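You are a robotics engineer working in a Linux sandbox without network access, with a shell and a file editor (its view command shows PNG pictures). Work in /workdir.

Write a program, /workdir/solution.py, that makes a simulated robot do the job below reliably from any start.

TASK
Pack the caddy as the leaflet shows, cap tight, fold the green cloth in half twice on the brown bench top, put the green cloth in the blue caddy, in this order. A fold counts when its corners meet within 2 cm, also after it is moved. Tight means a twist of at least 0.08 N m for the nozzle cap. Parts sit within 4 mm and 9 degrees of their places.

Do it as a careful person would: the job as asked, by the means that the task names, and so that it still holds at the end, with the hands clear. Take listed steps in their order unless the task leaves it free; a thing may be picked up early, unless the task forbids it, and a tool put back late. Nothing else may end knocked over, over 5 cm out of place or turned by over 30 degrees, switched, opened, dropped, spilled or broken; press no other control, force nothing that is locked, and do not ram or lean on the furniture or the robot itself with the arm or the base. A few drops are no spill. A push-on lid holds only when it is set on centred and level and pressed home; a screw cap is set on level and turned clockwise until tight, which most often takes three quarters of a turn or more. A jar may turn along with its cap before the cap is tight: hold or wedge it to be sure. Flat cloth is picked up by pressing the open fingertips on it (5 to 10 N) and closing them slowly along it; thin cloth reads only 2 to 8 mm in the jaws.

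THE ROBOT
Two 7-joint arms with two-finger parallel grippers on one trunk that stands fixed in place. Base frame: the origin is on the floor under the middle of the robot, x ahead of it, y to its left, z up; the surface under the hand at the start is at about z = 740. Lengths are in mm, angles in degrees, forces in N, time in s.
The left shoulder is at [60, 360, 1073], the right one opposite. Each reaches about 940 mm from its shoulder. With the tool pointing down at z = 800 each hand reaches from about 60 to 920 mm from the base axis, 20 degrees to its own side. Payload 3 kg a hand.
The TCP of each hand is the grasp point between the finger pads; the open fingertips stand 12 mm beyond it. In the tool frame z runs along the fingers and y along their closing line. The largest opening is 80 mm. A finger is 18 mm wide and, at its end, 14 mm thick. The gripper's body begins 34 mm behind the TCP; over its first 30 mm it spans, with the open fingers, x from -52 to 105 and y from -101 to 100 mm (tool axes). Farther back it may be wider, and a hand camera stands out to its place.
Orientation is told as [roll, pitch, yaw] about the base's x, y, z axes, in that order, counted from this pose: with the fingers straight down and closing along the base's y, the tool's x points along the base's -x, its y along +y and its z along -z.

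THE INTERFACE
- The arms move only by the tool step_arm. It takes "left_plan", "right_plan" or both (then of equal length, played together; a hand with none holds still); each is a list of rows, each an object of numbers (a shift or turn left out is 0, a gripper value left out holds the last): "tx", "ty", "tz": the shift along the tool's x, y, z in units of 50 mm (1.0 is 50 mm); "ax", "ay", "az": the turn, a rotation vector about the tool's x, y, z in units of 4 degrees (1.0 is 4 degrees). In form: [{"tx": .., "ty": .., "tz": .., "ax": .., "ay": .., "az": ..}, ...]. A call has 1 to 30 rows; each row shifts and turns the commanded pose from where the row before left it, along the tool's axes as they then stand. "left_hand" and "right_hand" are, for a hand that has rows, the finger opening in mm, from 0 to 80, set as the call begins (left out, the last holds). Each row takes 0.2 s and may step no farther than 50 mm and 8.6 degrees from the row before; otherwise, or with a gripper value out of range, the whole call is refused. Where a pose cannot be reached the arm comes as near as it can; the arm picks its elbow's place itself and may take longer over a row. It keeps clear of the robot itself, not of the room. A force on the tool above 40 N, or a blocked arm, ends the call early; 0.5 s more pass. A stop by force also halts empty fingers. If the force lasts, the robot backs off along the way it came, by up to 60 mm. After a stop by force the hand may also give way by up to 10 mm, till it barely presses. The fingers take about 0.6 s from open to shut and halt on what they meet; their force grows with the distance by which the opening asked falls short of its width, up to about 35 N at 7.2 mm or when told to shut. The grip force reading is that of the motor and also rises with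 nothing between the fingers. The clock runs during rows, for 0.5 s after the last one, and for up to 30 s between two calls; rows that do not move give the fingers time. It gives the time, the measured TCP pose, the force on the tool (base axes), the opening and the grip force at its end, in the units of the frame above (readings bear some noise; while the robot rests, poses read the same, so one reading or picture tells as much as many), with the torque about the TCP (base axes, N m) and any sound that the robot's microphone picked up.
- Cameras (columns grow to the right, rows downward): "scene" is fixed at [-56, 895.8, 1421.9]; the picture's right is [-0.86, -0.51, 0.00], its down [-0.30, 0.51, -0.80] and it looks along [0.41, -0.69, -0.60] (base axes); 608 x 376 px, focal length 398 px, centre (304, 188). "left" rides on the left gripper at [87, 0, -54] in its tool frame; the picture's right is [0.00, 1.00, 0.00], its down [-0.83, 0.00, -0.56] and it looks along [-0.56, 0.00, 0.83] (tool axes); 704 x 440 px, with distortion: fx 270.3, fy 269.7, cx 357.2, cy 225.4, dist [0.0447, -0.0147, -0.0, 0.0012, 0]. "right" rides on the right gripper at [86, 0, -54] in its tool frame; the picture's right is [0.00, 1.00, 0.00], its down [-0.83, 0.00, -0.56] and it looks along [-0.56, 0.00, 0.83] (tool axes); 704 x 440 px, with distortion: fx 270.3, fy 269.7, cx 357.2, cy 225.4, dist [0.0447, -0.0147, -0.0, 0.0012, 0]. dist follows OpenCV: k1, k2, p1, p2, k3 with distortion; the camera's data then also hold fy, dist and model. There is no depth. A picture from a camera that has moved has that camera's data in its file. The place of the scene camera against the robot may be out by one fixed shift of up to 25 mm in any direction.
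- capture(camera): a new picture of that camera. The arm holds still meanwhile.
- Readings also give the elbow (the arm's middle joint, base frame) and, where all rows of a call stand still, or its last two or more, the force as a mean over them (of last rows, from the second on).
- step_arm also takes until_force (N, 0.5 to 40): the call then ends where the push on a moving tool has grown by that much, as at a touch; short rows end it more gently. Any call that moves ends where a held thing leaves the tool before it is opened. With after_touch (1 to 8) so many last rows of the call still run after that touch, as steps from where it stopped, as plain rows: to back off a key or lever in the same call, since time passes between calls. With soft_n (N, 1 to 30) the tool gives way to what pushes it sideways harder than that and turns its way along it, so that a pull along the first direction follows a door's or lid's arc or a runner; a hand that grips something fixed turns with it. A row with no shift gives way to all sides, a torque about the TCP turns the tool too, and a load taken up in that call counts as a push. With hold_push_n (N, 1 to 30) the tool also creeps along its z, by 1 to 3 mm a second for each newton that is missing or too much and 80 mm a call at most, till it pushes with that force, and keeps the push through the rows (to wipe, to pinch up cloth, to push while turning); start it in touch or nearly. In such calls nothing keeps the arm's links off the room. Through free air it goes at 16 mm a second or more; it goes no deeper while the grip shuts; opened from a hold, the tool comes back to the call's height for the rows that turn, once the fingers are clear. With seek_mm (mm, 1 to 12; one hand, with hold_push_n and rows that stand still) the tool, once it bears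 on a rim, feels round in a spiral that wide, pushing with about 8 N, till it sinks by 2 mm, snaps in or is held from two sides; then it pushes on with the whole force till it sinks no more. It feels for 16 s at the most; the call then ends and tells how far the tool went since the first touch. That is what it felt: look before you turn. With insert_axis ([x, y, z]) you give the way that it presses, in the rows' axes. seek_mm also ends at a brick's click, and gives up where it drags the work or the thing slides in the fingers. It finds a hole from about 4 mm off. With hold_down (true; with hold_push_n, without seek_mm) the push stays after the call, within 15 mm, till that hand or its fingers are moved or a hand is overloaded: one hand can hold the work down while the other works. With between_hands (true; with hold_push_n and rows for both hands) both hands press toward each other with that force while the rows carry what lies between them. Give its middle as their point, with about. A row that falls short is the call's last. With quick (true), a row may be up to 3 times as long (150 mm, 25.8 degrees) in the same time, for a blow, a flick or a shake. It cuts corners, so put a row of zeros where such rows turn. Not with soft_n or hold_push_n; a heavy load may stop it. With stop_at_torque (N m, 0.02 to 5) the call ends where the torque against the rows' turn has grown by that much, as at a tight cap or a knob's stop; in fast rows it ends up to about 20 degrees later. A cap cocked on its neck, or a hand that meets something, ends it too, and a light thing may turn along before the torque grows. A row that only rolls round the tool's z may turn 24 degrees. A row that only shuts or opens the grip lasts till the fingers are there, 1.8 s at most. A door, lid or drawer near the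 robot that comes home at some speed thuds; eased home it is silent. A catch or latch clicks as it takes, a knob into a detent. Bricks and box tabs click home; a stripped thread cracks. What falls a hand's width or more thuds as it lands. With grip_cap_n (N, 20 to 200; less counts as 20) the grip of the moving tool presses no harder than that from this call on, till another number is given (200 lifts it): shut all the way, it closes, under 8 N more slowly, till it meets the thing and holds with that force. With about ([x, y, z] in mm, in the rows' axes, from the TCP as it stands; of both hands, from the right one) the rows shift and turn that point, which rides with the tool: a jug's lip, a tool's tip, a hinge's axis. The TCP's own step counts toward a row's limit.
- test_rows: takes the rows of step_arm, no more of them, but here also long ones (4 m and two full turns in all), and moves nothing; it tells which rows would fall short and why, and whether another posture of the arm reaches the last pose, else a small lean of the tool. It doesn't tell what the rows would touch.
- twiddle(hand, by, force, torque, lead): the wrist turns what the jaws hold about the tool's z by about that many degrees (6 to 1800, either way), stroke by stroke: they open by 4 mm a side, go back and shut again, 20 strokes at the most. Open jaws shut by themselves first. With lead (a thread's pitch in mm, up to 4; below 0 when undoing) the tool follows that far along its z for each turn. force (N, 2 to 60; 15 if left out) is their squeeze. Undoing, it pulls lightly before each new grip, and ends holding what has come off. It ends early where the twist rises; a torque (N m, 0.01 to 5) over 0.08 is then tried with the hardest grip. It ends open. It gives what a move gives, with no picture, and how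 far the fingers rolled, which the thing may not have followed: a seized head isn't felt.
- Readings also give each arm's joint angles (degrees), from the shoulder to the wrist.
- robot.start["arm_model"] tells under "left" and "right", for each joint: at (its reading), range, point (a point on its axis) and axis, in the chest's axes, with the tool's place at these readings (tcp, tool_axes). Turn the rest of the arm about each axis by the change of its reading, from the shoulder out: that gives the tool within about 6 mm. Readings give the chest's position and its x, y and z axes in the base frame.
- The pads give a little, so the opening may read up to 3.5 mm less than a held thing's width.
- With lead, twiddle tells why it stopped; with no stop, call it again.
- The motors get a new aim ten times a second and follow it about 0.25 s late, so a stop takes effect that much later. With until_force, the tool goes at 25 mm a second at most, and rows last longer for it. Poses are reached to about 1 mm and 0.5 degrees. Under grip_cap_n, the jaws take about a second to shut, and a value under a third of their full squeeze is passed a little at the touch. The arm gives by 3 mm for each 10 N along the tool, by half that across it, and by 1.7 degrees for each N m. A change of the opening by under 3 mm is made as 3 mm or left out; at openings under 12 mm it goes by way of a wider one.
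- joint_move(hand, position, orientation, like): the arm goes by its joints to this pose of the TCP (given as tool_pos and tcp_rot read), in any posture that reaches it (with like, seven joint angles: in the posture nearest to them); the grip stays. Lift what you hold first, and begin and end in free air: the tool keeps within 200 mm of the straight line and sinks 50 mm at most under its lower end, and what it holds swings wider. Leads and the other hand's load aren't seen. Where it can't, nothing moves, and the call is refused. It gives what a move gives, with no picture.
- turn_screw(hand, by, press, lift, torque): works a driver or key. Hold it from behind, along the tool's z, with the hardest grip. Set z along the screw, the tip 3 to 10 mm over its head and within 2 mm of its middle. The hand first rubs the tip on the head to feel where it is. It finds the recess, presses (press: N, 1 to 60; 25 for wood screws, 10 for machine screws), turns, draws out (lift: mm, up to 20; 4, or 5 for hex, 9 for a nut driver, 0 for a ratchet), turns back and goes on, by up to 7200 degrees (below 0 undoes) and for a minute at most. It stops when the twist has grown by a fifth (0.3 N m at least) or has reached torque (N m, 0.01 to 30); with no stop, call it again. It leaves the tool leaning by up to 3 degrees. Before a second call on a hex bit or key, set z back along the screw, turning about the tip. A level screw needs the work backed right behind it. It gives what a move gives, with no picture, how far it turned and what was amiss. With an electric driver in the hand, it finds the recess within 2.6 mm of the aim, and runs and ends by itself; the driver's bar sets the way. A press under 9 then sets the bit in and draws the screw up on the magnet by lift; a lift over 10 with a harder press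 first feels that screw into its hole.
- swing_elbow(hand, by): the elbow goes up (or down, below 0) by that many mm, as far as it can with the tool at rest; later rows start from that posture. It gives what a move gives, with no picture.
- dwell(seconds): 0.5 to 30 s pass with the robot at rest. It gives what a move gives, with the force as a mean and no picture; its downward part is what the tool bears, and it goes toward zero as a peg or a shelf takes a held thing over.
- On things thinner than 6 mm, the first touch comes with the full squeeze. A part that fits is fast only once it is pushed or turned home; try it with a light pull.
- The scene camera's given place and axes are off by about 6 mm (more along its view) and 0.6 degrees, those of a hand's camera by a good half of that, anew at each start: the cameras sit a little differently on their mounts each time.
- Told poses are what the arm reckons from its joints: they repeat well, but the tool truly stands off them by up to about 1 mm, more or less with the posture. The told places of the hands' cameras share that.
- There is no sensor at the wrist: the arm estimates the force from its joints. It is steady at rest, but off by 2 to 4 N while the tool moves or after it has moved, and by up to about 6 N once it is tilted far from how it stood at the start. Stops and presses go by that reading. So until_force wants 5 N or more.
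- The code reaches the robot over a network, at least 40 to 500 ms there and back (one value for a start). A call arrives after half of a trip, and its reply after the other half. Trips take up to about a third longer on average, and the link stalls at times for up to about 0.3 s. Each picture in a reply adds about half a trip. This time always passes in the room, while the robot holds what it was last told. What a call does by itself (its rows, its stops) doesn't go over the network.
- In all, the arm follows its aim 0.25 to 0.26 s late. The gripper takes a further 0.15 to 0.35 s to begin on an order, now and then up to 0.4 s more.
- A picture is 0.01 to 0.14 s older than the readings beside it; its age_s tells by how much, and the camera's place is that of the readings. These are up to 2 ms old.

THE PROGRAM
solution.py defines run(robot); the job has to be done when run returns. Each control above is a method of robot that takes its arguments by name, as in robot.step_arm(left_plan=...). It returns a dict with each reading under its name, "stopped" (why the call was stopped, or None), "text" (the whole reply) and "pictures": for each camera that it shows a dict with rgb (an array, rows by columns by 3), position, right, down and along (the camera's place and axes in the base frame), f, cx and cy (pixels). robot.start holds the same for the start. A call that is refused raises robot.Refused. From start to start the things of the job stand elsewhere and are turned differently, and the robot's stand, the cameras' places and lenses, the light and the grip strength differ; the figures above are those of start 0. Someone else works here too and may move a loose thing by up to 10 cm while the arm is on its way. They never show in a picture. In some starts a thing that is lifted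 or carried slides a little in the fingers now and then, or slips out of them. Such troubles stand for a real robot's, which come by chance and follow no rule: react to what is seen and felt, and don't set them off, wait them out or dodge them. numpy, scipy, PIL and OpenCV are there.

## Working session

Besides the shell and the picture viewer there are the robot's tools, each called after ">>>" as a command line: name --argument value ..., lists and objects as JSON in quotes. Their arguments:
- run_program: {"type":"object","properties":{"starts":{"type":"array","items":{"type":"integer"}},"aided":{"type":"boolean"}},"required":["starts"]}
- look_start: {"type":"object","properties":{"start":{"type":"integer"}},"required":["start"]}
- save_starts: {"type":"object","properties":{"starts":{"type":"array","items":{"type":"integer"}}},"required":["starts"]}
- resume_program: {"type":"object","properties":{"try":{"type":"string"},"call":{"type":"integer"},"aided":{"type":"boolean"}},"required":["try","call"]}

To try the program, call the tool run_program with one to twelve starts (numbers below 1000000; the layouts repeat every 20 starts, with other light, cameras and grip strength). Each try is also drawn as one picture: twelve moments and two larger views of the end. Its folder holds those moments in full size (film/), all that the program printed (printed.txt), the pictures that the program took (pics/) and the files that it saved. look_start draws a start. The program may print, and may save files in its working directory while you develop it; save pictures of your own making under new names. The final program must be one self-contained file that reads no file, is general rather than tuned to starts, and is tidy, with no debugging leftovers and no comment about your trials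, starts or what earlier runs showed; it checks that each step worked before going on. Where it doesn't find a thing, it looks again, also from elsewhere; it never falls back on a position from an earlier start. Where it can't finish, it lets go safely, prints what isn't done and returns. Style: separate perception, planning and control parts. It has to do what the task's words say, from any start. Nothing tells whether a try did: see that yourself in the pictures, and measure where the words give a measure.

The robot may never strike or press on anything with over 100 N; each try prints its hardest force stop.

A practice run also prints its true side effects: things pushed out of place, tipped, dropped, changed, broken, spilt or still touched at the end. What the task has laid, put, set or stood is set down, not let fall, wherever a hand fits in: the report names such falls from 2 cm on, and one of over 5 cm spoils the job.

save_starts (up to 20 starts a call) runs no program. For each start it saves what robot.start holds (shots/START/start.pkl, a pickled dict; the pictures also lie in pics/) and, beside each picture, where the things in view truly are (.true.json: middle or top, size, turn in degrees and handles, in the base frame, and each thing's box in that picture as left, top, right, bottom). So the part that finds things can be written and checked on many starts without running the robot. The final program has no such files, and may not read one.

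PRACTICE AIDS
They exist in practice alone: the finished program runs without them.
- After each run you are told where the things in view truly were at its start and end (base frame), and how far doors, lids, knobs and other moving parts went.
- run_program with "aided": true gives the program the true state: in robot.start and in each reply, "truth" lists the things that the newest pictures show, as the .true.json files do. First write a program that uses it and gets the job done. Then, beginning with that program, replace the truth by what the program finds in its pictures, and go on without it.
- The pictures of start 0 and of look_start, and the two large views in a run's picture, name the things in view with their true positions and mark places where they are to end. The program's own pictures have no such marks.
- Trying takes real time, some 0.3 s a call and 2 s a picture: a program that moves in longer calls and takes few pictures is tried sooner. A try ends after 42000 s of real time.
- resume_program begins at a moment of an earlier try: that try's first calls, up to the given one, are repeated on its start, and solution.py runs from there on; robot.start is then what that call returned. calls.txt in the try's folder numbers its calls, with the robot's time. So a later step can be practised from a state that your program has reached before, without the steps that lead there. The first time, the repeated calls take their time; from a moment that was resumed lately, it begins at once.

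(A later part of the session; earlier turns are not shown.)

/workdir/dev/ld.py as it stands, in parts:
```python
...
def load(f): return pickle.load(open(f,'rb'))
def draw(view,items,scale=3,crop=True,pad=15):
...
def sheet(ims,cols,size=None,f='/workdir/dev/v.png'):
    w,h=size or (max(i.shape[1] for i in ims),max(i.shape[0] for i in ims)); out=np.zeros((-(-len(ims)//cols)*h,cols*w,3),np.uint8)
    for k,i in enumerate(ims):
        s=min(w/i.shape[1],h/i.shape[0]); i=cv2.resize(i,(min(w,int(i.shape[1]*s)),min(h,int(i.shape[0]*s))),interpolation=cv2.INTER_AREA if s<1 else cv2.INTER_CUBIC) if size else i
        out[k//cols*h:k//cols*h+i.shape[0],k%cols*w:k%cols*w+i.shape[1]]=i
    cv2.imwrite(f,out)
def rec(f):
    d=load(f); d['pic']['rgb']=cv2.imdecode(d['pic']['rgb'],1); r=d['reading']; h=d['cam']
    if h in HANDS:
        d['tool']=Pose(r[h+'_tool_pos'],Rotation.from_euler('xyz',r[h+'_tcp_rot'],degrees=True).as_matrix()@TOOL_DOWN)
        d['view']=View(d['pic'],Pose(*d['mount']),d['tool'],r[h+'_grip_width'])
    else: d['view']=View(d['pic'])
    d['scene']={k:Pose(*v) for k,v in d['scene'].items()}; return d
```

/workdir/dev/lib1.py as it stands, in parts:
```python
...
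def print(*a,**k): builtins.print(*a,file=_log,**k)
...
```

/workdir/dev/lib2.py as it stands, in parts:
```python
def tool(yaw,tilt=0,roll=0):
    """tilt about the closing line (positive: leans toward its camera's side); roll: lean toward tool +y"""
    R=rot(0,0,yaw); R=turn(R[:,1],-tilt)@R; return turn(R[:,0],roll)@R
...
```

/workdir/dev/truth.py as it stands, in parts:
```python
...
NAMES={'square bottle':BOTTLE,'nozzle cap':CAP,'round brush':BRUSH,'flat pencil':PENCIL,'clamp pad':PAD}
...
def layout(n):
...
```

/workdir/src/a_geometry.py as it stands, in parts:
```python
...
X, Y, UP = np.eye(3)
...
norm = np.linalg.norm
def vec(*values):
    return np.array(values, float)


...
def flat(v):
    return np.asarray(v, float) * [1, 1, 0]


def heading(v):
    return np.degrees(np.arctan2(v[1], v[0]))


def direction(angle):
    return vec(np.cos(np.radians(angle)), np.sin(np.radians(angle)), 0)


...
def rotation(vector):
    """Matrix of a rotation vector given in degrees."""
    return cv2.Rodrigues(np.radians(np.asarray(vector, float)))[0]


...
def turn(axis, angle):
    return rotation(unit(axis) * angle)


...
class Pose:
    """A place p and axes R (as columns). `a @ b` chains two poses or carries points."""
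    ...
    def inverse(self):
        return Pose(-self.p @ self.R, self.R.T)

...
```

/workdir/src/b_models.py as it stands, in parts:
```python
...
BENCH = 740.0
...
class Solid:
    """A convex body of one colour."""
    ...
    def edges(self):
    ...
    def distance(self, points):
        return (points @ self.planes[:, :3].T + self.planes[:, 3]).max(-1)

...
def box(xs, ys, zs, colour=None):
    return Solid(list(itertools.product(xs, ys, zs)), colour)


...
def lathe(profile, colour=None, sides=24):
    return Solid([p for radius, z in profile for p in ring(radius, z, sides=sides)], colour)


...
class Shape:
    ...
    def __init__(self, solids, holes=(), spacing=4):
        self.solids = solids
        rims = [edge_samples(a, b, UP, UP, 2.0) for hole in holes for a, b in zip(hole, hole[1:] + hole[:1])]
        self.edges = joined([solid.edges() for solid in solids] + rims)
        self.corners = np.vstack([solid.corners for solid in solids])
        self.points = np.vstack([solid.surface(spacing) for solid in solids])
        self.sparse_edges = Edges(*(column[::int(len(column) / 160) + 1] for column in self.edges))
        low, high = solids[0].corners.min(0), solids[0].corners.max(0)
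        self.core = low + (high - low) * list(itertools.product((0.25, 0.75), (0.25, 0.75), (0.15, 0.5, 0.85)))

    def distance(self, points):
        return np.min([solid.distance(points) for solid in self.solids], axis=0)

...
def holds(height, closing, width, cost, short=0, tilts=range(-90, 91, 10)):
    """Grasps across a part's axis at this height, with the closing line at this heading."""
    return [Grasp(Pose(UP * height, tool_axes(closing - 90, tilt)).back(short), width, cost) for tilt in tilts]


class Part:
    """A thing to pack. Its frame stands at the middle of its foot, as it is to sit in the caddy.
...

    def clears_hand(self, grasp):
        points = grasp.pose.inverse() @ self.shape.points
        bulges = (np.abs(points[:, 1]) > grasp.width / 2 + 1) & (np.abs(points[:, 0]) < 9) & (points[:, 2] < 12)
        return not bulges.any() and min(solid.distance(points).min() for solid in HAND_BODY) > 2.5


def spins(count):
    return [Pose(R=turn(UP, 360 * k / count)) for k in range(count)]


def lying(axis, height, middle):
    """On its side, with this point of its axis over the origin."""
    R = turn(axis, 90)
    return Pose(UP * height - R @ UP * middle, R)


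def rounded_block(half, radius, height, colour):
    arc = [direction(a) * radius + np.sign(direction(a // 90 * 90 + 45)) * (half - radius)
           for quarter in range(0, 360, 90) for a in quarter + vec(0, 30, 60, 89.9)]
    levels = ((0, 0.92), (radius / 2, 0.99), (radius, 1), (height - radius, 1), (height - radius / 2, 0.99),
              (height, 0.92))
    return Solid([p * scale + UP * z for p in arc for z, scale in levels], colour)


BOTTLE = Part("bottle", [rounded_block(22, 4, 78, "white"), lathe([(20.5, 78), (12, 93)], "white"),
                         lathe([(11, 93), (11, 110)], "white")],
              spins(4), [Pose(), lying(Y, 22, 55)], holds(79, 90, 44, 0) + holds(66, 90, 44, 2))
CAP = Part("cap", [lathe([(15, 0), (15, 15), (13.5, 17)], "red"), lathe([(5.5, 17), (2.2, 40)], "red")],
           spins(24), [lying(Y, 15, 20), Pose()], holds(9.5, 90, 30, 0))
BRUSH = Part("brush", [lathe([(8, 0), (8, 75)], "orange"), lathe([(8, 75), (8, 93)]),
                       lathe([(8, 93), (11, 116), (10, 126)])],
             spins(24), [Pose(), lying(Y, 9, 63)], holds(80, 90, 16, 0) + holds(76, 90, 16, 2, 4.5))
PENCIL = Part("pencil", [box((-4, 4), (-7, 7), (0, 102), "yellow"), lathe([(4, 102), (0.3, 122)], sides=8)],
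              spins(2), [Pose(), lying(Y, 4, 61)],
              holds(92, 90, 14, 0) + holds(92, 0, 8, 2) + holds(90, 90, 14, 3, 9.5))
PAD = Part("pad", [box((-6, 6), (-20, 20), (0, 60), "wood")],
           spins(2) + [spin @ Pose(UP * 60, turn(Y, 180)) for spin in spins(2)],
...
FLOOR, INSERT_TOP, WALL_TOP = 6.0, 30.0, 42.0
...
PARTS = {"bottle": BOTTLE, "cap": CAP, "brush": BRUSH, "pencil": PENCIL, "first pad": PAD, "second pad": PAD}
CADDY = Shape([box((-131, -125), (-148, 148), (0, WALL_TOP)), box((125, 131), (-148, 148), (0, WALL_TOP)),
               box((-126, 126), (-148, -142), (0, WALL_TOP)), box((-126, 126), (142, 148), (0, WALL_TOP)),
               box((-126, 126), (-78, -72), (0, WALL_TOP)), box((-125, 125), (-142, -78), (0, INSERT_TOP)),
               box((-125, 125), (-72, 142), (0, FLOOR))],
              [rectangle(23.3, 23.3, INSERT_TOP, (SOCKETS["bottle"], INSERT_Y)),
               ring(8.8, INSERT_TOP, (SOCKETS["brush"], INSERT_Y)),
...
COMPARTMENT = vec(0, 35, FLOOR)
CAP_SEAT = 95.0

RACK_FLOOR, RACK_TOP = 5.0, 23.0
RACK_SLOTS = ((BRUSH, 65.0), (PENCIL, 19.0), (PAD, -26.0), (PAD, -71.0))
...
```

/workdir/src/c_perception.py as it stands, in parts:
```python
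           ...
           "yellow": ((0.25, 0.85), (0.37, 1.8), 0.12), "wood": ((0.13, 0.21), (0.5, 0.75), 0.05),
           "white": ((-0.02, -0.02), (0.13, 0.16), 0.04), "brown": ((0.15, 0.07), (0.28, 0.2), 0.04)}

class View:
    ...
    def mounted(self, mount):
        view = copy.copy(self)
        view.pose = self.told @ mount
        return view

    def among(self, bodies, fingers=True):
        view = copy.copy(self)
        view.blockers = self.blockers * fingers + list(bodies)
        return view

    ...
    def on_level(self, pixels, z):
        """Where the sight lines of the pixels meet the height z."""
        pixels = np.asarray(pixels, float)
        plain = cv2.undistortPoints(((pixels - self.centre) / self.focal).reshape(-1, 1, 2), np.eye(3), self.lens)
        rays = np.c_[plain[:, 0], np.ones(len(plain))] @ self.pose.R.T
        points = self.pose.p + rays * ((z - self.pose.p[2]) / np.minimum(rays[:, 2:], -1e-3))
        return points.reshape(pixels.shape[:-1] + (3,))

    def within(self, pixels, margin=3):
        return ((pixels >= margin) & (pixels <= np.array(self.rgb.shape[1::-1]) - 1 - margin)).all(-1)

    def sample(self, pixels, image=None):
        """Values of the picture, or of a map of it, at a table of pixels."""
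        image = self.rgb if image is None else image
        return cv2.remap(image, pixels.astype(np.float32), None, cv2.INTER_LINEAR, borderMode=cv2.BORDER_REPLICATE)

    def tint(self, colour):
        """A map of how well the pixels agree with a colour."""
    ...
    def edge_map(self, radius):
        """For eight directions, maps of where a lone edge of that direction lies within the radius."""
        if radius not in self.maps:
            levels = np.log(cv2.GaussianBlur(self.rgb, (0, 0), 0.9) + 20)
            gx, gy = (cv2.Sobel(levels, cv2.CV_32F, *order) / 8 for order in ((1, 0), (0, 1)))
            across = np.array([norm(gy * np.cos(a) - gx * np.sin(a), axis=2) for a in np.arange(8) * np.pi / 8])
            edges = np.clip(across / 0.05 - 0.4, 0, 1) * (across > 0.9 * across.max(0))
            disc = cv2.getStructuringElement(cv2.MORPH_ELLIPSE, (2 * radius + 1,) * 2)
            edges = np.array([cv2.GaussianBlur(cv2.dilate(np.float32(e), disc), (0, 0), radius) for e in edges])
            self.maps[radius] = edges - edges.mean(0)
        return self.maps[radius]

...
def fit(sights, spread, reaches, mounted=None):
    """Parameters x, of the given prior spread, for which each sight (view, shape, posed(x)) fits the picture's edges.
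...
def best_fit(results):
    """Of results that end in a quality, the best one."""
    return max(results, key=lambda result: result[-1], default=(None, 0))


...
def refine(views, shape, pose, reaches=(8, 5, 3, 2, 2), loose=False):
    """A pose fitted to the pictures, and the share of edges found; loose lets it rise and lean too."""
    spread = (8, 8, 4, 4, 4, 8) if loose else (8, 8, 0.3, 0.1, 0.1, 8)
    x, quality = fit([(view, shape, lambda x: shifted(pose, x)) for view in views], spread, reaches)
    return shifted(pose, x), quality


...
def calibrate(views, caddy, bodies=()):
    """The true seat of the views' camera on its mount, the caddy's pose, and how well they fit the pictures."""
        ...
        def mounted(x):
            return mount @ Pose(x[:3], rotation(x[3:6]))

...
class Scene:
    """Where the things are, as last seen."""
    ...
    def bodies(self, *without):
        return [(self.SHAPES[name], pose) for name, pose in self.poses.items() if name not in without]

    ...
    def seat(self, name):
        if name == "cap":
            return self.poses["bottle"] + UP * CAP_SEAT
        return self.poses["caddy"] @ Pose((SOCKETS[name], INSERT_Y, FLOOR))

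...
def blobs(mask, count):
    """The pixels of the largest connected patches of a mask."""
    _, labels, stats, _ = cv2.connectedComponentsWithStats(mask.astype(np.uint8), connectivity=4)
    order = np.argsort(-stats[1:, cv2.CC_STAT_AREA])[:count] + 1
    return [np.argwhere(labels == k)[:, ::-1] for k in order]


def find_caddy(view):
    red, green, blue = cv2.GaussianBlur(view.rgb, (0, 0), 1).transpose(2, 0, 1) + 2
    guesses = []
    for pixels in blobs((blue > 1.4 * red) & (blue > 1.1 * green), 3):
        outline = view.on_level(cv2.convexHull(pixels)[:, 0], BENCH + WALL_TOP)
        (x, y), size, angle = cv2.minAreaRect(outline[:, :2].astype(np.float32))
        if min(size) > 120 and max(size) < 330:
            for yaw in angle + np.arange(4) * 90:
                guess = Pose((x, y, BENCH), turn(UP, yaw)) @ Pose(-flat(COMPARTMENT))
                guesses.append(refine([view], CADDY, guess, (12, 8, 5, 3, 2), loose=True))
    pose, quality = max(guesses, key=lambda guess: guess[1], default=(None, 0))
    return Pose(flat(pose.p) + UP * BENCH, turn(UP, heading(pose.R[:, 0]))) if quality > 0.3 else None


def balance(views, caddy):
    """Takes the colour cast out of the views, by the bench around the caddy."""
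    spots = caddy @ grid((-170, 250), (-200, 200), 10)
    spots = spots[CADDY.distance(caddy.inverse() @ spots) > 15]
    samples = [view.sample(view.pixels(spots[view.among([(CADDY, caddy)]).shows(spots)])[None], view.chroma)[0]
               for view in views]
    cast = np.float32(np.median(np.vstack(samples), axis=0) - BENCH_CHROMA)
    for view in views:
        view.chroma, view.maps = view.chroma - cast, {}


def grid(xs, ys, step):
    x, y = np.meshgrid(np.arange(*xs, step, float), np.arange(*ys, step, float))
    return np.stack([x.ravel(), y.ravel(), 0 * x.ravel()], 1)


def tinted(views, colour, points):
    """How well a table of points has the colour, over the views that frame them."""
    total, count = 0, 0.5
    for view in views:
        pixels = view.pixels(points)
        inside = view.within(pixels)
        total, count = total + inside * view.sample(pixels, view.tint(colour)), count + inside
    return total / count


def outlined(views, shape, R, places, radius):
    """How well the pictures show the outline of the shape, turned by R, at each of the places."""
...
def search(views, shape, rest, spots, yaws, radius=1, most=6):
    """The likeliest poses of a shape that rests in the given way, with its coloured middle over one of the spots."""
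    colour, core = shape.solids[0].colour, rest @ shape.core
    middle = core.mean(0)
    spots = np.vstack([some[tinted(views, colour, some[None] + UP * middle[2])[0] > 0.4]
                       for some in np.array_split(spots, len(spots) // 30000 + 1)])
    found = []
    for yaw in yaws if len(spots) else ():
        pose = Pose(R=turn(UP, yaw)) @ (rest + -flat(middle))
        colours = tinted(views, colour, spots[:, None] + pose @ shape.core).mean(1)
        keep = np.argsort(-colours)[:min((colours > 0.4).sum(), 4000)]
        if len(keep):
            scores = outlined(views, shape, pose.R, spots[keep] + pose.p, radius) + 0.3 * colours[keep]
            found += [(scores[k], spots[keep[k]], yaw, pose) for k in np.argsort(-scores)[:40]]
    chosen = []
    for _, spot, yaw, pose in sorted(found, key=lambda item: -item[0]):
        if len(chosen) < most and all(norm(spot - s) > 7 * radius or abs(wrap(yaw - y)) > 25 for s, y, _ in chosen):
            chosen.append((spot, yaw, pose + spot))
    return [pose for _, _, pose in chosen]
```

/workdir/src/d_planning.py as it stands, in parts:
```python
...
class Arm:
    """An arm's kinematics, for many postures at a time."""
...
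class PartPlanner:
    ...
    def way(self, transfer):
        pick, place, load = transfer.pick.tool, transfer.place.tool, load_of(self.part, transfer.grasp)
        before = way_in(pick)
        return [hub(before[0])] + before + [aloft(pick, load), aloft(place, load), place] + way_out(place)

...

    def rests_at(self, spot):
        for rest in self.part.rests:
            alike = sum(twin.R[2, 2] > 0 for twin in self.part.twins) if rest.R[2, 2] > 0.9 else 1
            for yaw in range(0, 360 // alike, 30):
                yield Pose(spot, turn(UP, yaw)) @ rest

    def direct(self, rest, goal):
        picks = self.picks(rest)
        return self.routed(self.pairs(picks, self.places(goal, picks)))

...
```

```bash
cd /workdir; python3 - <<'E'
p='src/b_models.py'; s=open(p).read()
i=s.index('def rounded_block'); j=s.index('PAD = Part(')
s=s[:i]+'''def rounded_block(half, radius, height, colour):
    arc = [direction(a) * radius + np.sign(direction(a // 90 * 90 + 45)) * (half - radius)
           for quarter in range(0, 360, 90) for a in quarter + vec(0, 30, 60, 89.9)]
    levels = [(z, cut) for low, cut in ((0, 1), (0.3, 0.3), (1, 0)) for z in (low * radius, height - low * radius)]
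    return Solid([p * (1 - cut * radius / half) + UP * z for p in arc for z, cut in levels], colour)


BOTTLE = Part("bottle", [rounded_block(22, 4, 85, "white"), lathe([(19.8, 85), (11.5, 95.5)]),
                         lathe([(10.5, 95.5), (10.5, 110)])],
              spins(4), [Pose(), lying(Y, 22, 55)], holds(78, 90, 44, 0) + holds(64, 90, 44, 2))
CAP = Part("cap", [lathe([(14.9, 0), (14.9, 16.1)], "red"), lathe([(4.5, 16.1), (1.9, 40)])],
           spins(24), [lying(Y, 15, 20), Pose()], holds(9.5, 90, 30, 0))
BRUSH = Part("brush", [lathe([(7.9, 0), (7.9, 72)], "orange"), lathe([(8.3, 72), (8.3, 98)]),
                       lathe([(8.3, 98), (11.3, 116.7), (9.6, 126)])],
             spins(24), [Pose(), lying(Y, 9, 63)], holds(80, 90, 16, 0) + holds(76, 90, 16, 2, 4.5))
PENCIL = Part("pencil", [box((-3.9, 3.9), (-6.8, 6.8), (0, 104), "yellow"), lathe([(4, 104), (0.5, 121.5)], sides=8)],
              spins(2), [Pose(), lying(Y, 4, 61)],
              holds(92, 90, 14, 0) + holds(92, 0, 8, 2) + holds(90, 90, 14, 3, 9.5))
'''+s[j:]
s=s.replace("CAP_SEAT = 95.0","CAP_SEAT = 96.0")
open(p,'w').write(s)
p='src/c_perception.py'; s=open(p).read()
s=s.replace('''"white": ((-0.02, -0.02), (0.13, 0.16), 0.04), "brown": ((0.15, 0.07), (0.28, 0.2), 0.04)}''','''"white": ((-0.02, -0.02), (0.13, 0.16), 0.04), "bench": ((-0.04, -0.05), (0.3, 0.21), 0.045)}''')
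i=s.index('def find_caddy'); j=s.index('def balance')
s=s[:i]+'''def find_caddy(view):
    """The caddy's pose, by its blue floor, and how well it fits the picture."""
    guesses = []
    for pixels in blobs((view.chroma.sum(2) < -0.33) & (view.chroma[..., 1] < -0.1), 3):
        outline = view.on_level(cv2.convexHull(pixels)[:, 0], BENCH + WALL_TOP)
        (x, y), size, angle = cv2.minAreaRect(outline[:, :2].astype(np.float32))
        if min(size) > 100 and max(size) < 330:
            for yaw in angle + np.arange(4) * 90:
                guess = Pose((x, y, BENCH), turn(UP, yaw)) @ Pose(-flat(COMPARTMENT))
                guesses.append(refine([view], CADDY, guess, (12, 8, 5, 3, 2), loose=True))
    pose, quality = best_fit(guesses)
    return pose and Pose(flat(pose.p) + UP * BENCH, turn(UP, heading(pose.R[:, 0]))), quality


'''+s[j:]
s+='''

class Finder:
    """Searches several views of the bench for things, and enters them into the scene."""

    def __init__(self, scene, views):
        self.scene, self.views = scene, views
        balance(views, scene.poses["caddy"])

    def spots(self, step, room):
        """Points on the bench and on the caddy's floor around which no known thing stands within the room."""
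        caddy = self.scene.poses["caddy"]
        spots = grid((-190, 520), (-420, 330), step)
        spots[CADDY.distance(spots + UP * 2) < 0] += UP * FLOOR
        spots = caddy @ spots
        for shape, pose in self.scene.bodies():
            spots = spots[shape.distance(pose.inverse() @ (spots + UP * (room + 2))) > room]
        return spots

    def best(self, name, guesses, reaches=(5, 3, 2, 2)):
        shape, found = Scene.SHAPES[name], []
        views = [view.among(self.scene.bodies(name)) for view in self.views]
        for guess in guesses:
            pose, quality = refine(views, shape, guess, reaches)
            colour = tinted(views, shape.solids[0].colour, (pose @ shape.core)[None]).mean()
            found.append((pose, quality * min(colour / 0.4, 1)))
        return best_fit(found)

    def fixture(self, name):
        """Finds a large thing that stands about square to the caddy."""
        yaws = heading(self.scene.poses["caddy"].R[:, 0]) + np.arange(-21, 22, 3)
        guesses = search(self.views, Scene.SHAPES[name], Pose(), self.spots(7, 15), yaws, radius=3, most=8)
        return self.enter(name, *self.best(name, guesses, (10, 6, 4, 2, 2)), least=0.35)

    def slots(self, part):
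        """The free slots and sockets that the part may stand in."""
        poses = self.scene.poses
        slots = [self.scene.seat(name) for name in PARTS if PARTS[name] is part and (name != "cap" or "bottle" in poses)]
        if "rack" in poses:
            slots += [poses["rack"] @ Pose((x, 0, RACK_FLOOR)) for kind, x in RACK_SLOTS if kind is part]
        taken = [pose.p for name, pose in poses.items() if name in PARTS]
        return [slot for slot in slots if all(norm(slot.p - place) > 10 for place in taken)]

    def part(self, name):
        part = PARTS[name]
        self.scene.poses.pop(name, None)
        found = self.best(name, self.slots(part))
        for rest in part.rests:
            if found[1] < 0.6:
                guesses = search(self.views, part.shape, rest, self.spots(3, 3), part.yaws(rest, 15))
                found = best_fit([found, self.best(name, guesses)])
        return self.enter(name, *found, least=0.42)

    def enter(self, name, pose, quality, least):
        if quality > least:
            self.scene.poses[name] = pose
        return quality > least

    def clutter(self):
        """Points, up to the caddy's height, where something unknown may stand beside the caddy."""
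        levels = np.arange(6, WALL_TOP + 1, 6)
        points = self.scene.poses["caddy"] @ (grid((-170, 450), (-480, -150), 4) + levels[:, None, None] * UP)
        bare, odd = False, 0
        for view in self.views:
            unknown = np.ones(view.rgb.shape[:2], np.uint8)
            for shape, pose in view.blockers + self.scene.bodies():
                for solid in shape.solids:
                    cv2.fillConvexPoly(unknown, cv2.convexHull(np.int32(view.pixels(pose @ solid.corners))), 0)
            pixels = view.pixels(points)
            seen = view.within(pixels) & (view.sample(pixels, cv2.erode(unknown, np.ones((7, 7)))) > 0)
            bench = view.sample(pixels, view.tint("bench")) > 0.4
            bare, odd = bare | (seen & bench), odd + (seen & ~bench)
        return points[np.logical_and.accumulate(~bare & (odd >= 2))]
'''
open(p,'w').write(s)
p='src/b_models.py'; s=open(p).read()
s=s.replace('''    def clears_hand(self''','''    def yaws(self, rest, step):
        """The turns about the upright in which the part looks different when it rests that way."""
        alike = sum(np.allclose(rest.R[2] @ twin.R, rest.R[2], atol=0.01) for twin in self.twins)
        return range(0, 360 // alike, step)

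    def clears_hand(self''')
open(p,'w').write(s)
p='src/d_planning.py'; s=open(p).read()
i=s.index('    def rests_at'); j=s.index('    def direct')
s=s[:i]+'''    def rests_at(self, spot):
        return [Pose(spot, turn(UP, yaw)) @ rest for rest in self.part.rests for yaw in self.part.yaws(rest, 30)]

'''+s[j:]
open(p,'w').write(s)
E
cat > dev/t7.py <<'E'
exec(open('/workdir/dev/ld.py').read())
exec(open('/workdir/dev/truth.py').read())
_e=Finder.enter; Q={}
def ent(s,name,pose,q,least): Q[name]=q; return _e(s,name,pose,q,least)
Finder.enter=ent; ims=[]
for a in sys.argv[1:]:
    a=glob.glob(f'runs/*_start{a}')[-1] if a.isdigit() else 'runs/'+a; n=int(a.split('start')[1]); t=time.time()
    W=layout(n); views=[rec(f'{a}/v00{k}.pkl')['view'] for k in range(0,5)]
    c,q0=find_caddy(views[0]); c=c if q0>.6 else W['caddy']
    m,caddy,q=calibrate(views,c); views=[v.mounted(m) for v in views]; sc=Scene(); sc.poses['caddy']=caddy; F=Finder(sc,views); out=[]
    for name in ['rack','leaflet',*PARTS]:
        ok=F.part(name) if name in PARTS else F.fixture(name)
        if not ok: out.append('%s MISSING %.2f'%(name,Q[name])); continue
        mid=PARTS[name].middle if name in PARTS else vec(0,0,0); e=min((sc.poses[name]@mid-W[k]@mid for k in W if PARTS.get(k,k)==PARTS.get(name,name)),key=norm)
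        out.append('%s %.2f %.1f'%(name[:3],Q[name],norm(e)))
    cl=F.clutter(); print(n,'%.2f %.2f'%(q0,q),' | '.join(out),len(cl),'%.0fs'%(time.time()-t),flush=True)
    im=draw(views[1],sc.bodies(),1,False)
    for u,z in zip(views[1].pixels(cl),cl[:,2]): cv2.circle(im,tuple(map(int,u)),0,(255,0,255) if z>770 else (255,255,0))
    ims.append(im)
sheet(ims[:4],2,f='dev/v%s.png'%os.environ.get('O',''))
E
O=2 python3 dev/t7.py 201 202 207 208 209 > /tmp/a.txt 2>&1 & python3 dev/t7.py 206 200 203 204 205; wait; cat /tmp/a.txt
```

```text
206 0.92 0.82 rac 0.80 0.6 | lea 0.65 40.5 | bot 0.76 1.3 | cap 0.79 1.7 | bru 0.72 1.0 | pen 0.73 0.9 | fir 0.84 1.6 | sec 0.80 1.4 9786 75s
200 0.48 0.81 rac 0.80 1.6 | lea 0.48 5.8 | bot 0.67 2.0 | cap 0.75 1.7 | bru 0.68 1.4 | pen 0.71 1.4 | fir 0.85 1.4 | sec 0.78 1.1 9847 50s
203 0.89 0.78 rac 0.65 0.6 | lea 0.56 51.1 | bot 0.63 1.0 | cap 0.80 0.8 | bru 0.67 0.7 | pen 0.68 0.5 | fir 0.81 0.6 | sec 0.83 0.7 9406 46s
204 0.94 0.77 rac 0.73 1.7 | lea 0.51 4.4 | bot 0.70 1.1 | cap 0.78 1.4 | bru 0.62 0.4 | pen 0.63 1.2 | fir 0.77 1.3 | sec 0.74 1.4 9802 51s
205 0.93 0.78 rac 0.78 1.3 | lea 0.58 47.8 | bot 0.71 1.3 | cap 0.80 1.1 | bru 0.66 1.0 | pen 0.66 0.8 | fir 0.83 0.5 | sec 0.76 1.2 9825 32s
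201 0.84 0.78 rac 0.77 1.8 | lea 0.45 14.2 | bot 0.68 2.7 | cap 0.73 3.7 | bru 0.63 1.7 | pen 0.71 1.6 | fir 0.81 2.8 | sec 0.80 1.6 10392 69s
202 0.86 0.78 rac 0.73 1.8 | lea 0.58 28.5 | bot 0.68 1.9 | cap 0.78 2.1 | bru 0.63 1.4 | pen 0.72 1.2 | fir 0.82 1.4 | sec 0.77 1.9 9690 34s
207 0.93 0.83 rac 0.81 1.1 | lea 0.56 58.0 | bot 0.76 1.5 | cap 0.77 1.3 | bru 0.71 0.6 | pen 0.72 0.8 | fir 0.86 1.1 | sec 0.78 1.1 10151 62s
208 0.92 0.82 rac 0.60 0.2 | lea 0.59 42.2 | bot 0.72 0.8 | cap 0.79 1.2 | bru 0.66 0.7 | pen 0.78 0.6 | fir 0.80 0.6 | sec 0.78 0.6 10223 28s
209 0.91 0.83 rac 0.79 0.6 | lea 0.57 70.9 | bot 0.73 0.7 | cap 0.83 0.7 | bru 0.67 0.2 | pen 0.70 0.4 | fir 0.83 0.5 | sec 0.80 1.1 10341 50s
```

View /workdir/dev/v.png

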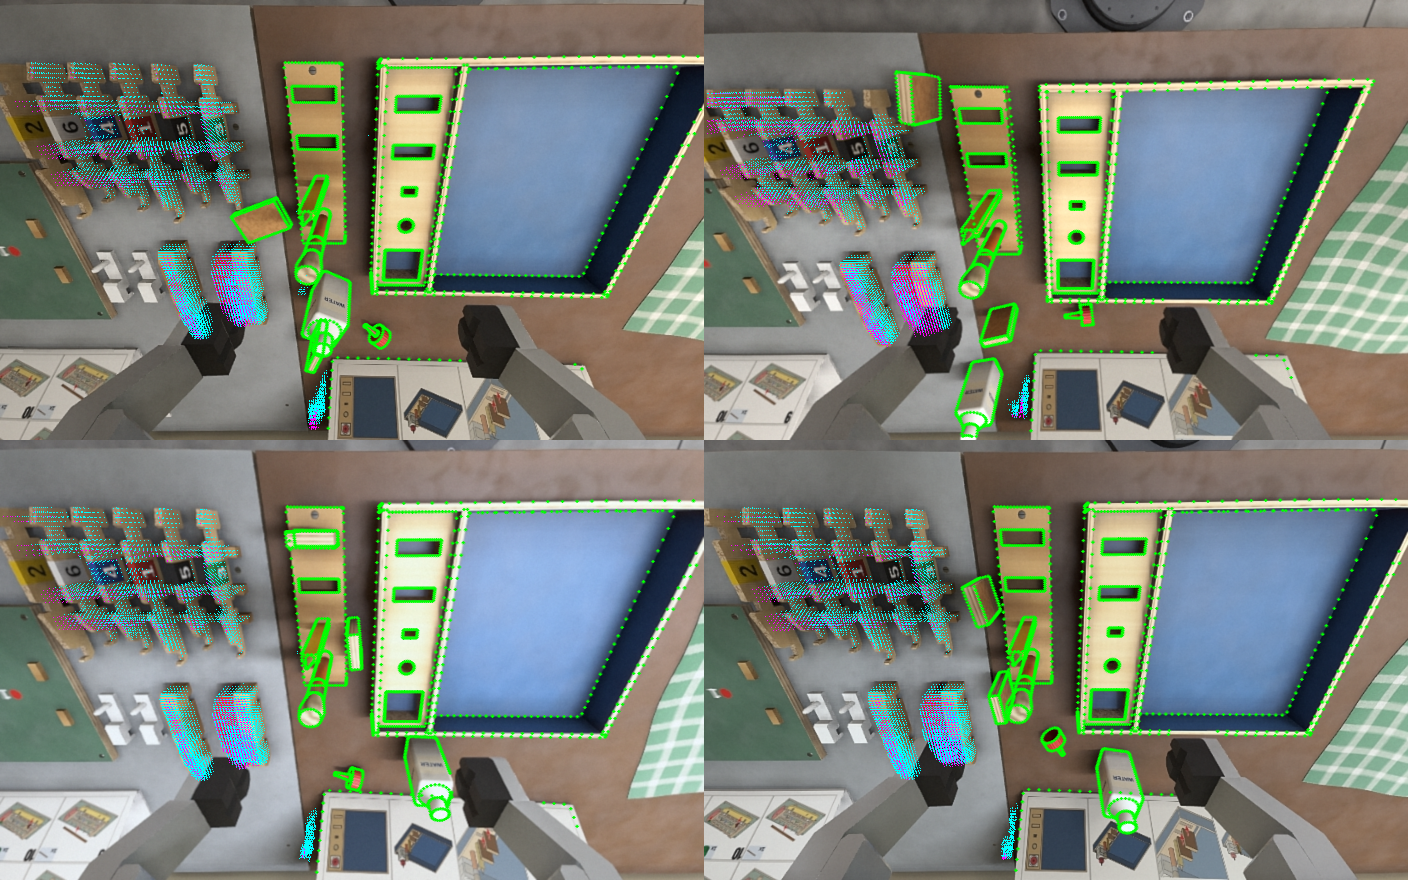

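```bash
cd /workdir; python3 - <<'E'
p='src/c_perception.py'; s=open(p).read()
s=s.replace("return points[np.logical_and.accumulate(~bare & (odd >= 2))]","return points[~bare & (odd >= 2)]")
s=s.replace('(0.3, 0.21), 0.045)','(0.4, 0.3), 0.045)')
s=s.replace("self.maps[radius] = edges - edges.mean(0)","self.maps[radius] = np.float16(edges - edges.mean(0))")
open(p,'w').write(s)
E
/usr/bin/time -v python3 -m cProfile -s tottime dev/t7.py 206 2>&1 | egrep -v '^$' | egrep 'rac|tottime|\.py:|Maximum res|method' | head -16 | cut -c1-150
```

```text
(no output)
```

```bash
cd /workdir; echo 'import resource; print("MB",resource.getrusage(0).ru_maxrss/1e3)' >> dev/t7.py; python3 -m cProfile -o /tmp/p.out dev/t7.py 206 2>&1 | tail -3; python3 -c "
import pstats; pstats.Stats('/tmp/p.out').sort_stats('tottime').print_stats(8)" | tail -12 | cut -c1-130
```

```text
206 0.92 0.82 rac 0.80 0.6 | lea 0.65 40.5 | bot 0.76 1.3 | cap 0.79 1.7 | bru 0.72 1.0 | pen 0.73 0.9 | fir 0.84 1.6 | sec 0.80 1.4 12607 26s
MB 308.792

   ncalls  tottime  percall  cumtime  percall filename:lineno(function)
       96    5.415    0.056   16.719    0.174 /workdir/src/c_perception.py:275(outlined)
   127978    4.869    0.000    4.869    0.000 {method 'reduce' of 'numpy.ufunc' objects}
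    27847    4.577    0.000    7.632    0.000 /workdir/src/c_perception.py:36(pixels)
    92931    2.101    0.000    2.147    0.000 /workdir/src/a_geometry.py:77(__matmul__)
    26867    1.093    0.000    1.733    0.000 /workdir/src/b_models.py:50(hides)
      483    0.762    0.002    0.762    0.002 /workdir/src/a_geometry.py:37(heading)
     2224    0.601    0.000    4.524    0.002 /workdir/src/c_perception.py:95(match_edges)
     3563    0.595    0.000    2.106    0.001 /workdir/src/c_perception.py:54(within)
```

```bash
cd /workdir
python3 - <<'E'
p='src/c_perception.py'; s=open(p).read()
i=s.index('    spots = np.vstack([some[tinted'); j=s.index('    chosen = []')
s=s[:i]+'''    spots = np.vstack([some[tinted(views, colour, some[None] + UP * middle[2])[0] > 0.4] for some in chunks(spots)])
    found = []
    for yaw, some in itertools.product(yaws, chunks(spots)):
        pose = Pose(R=turn(UP, yaw)) @ (rest + -flat(middle))
        colours = tinted(views, colour, some[:, None] + pose @ shape.core).mean(1)
        some, colours = some[colours > 0.4], colours[colours > 0.4]
        if len(some):
            scores = outlined(views, shape, pose.R, some + pose.p, radius) + 0.3 * colours
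            found += [(scores[k], some[k], yaw, pose) for k in np.argsort(-scores)[:20]]
'''+s[j:]
s=s.replace('''def tinted(''','''def chunks(points, size=1500):
    return [points[first:first + size] for first in range(0, len(points), size)]


def tinted(''')
s=s.replace("spots = grid((-190, 520), (-420, 330), step)","spots = grid((-190, 520), (-400, 330), step)")
open(p,'w').write(s)
p='src/b_models.py'; s=open(p).read()
s=s.replace("int(len(column) / 160) + 1","len(column) // 120 + 1")
open(p,'w').write(s)
E
python3 dev/t7.py 206 200
cat > dev/t8.py <<'E'
exec(open('/workdir/dev/ld.py').read())
exec(open('/workdir/dev/truth.py').read())
st=load('shots/3/start.pkl'); a=Arm(st,'right'); print(a.low,a.high)
for n,k,name in ((3,7,'bottle'),(4,7,'bottle'),(4,11,'cap'),(4,21,'brush')):
    W=layout(n); views=[rec(f'runs/035_start{n}/v00{k}.pkl')['view'] for k in (1,2,3,4)]
    m,caddy,q=calibrate(views,W['caddy']); d=rec(f'runs/035_start{n}/v{k:03d}.pkl'); v=d['view'].mounted(m); part=PARTS[name]; tool=d['tool']
    t=[t for t in d['truth'] if NAMES.get(t['name']) is part][0]; d0=rec(f'runs/035_start{n}/v{k-1:03d}.pkl')
    T=Pose(np.array(t['centre'])-part.middle,turn(UP,heading(tool.R[:,1])-90))
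    c,qc=refine([v.among([(part.shape,T)])],CADDY,caddy,(5,3,2,2)); print(n,name,t['tilt'],'caddy',c.p-W['caddy'].p,round(qc,2))
    for sp in ((.7,.2,.7,.3,.5,.3),(2,.3,2,.5,3,.7),(5,.3,5,.5,8,.7)):
        held=lambda x: tool@Pose(x[:3],rotation(x[3:]))@tool.inverse()@T
        x,q=fit([(v,part.shape,held)],sp,(10,6,4,2,2)); print('   ',x,'foot',held(x).p-T.p,round(q,2))
E
python3 dev/t8.py
```

```text
206 0.92 0.82 rac 0.80 0.6 | lea 0.65 40.4 | bot 0.76 1.3 | cap 0.79 1.7 | bru 0.72 1.0 | pen 0.73 0.9 | fir 0.84 1.6 | sec 0.80 1.4 12607 22s
200 0.48 0.81 rac 0.80 1.6 | lea 0.49 5.5 | bot 0.67 1.9 | cap 0.75 1.7 | bru 0.68 1.4 | pen 0.71 1.4 | fir 0.85 1.4 | sec 0.78 1.1 12814 18s
MB 305.492
[-164.  -99. -164.    6. -164.  -33. -209.] [164.  99. 164. 174. 164. 179. 119.]
3 bottle 0 caddy [-0.86  0.27 -0.48] 0.87
    [ 0.17 -0.21  0.84 -0.05 -0.06 -0.15] foot [-0.08 -0.15 -0.85] 0.64
    [-0.12 -0.29  1.03 -0.22  0.11 -0.56] foot [-0.03  0.   -1.03] 0.68
    [-0.14 -0.3   1.06 -0.24  0.12 -0.52] foot [-0.02  0.01 -1.06] 0.68
4 bottle 0 caddy [ 0.14  0.2  -0.44] 0.76
    [-0.18  0.41  0.14 -0.02 -0.02  0.2 ] foot [-0.21 -0.44 -0.14] 0.71
    [-0.24  0.42  0.16  0.06  0.03  0.51] foot [-0.2  -0.34 -0.16] 0.72
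    [-0.25  0.42  0.16  0.06  0.03  0.52] foot [-0.2  -0.34 -0.16] 0.72
4 cap 1 caddy [ 0.85 -0.48 -1.1 ] 0.54
    [ 0.31 -0.14  0.33 -0.09 -0.14  0.16] foot [-0.08  0.18 -0.43] 0.71
    [-1.25 -0.24  0.68 -0.1  -2.6   0.35] foot [-1.27  1.06  0.78] 0.61
    [ 2.34 -0.   -1.43  0.08 -6.27 -0.25] foot [ 1.11 -0.69 -1.27] 0.52
4 brush 0 caddy [-0.11  0.57 -0.36] 0.56
    [-1.04 -0.04 -0.55 -0.04  0.47 -0.05] foot [-0.35  0.28 -0.4 ] 0.78
    [-0.95 -0.04 -0.26 -0.02  0.87 -0.06] foot [ 0.25 -0.3  -0.49] 0.79
    [-0.98 -0.04 -0.27 -0.02  0.84 -0.06] foot [ 0.2  -0.25 -0.5 ] 0.79
```

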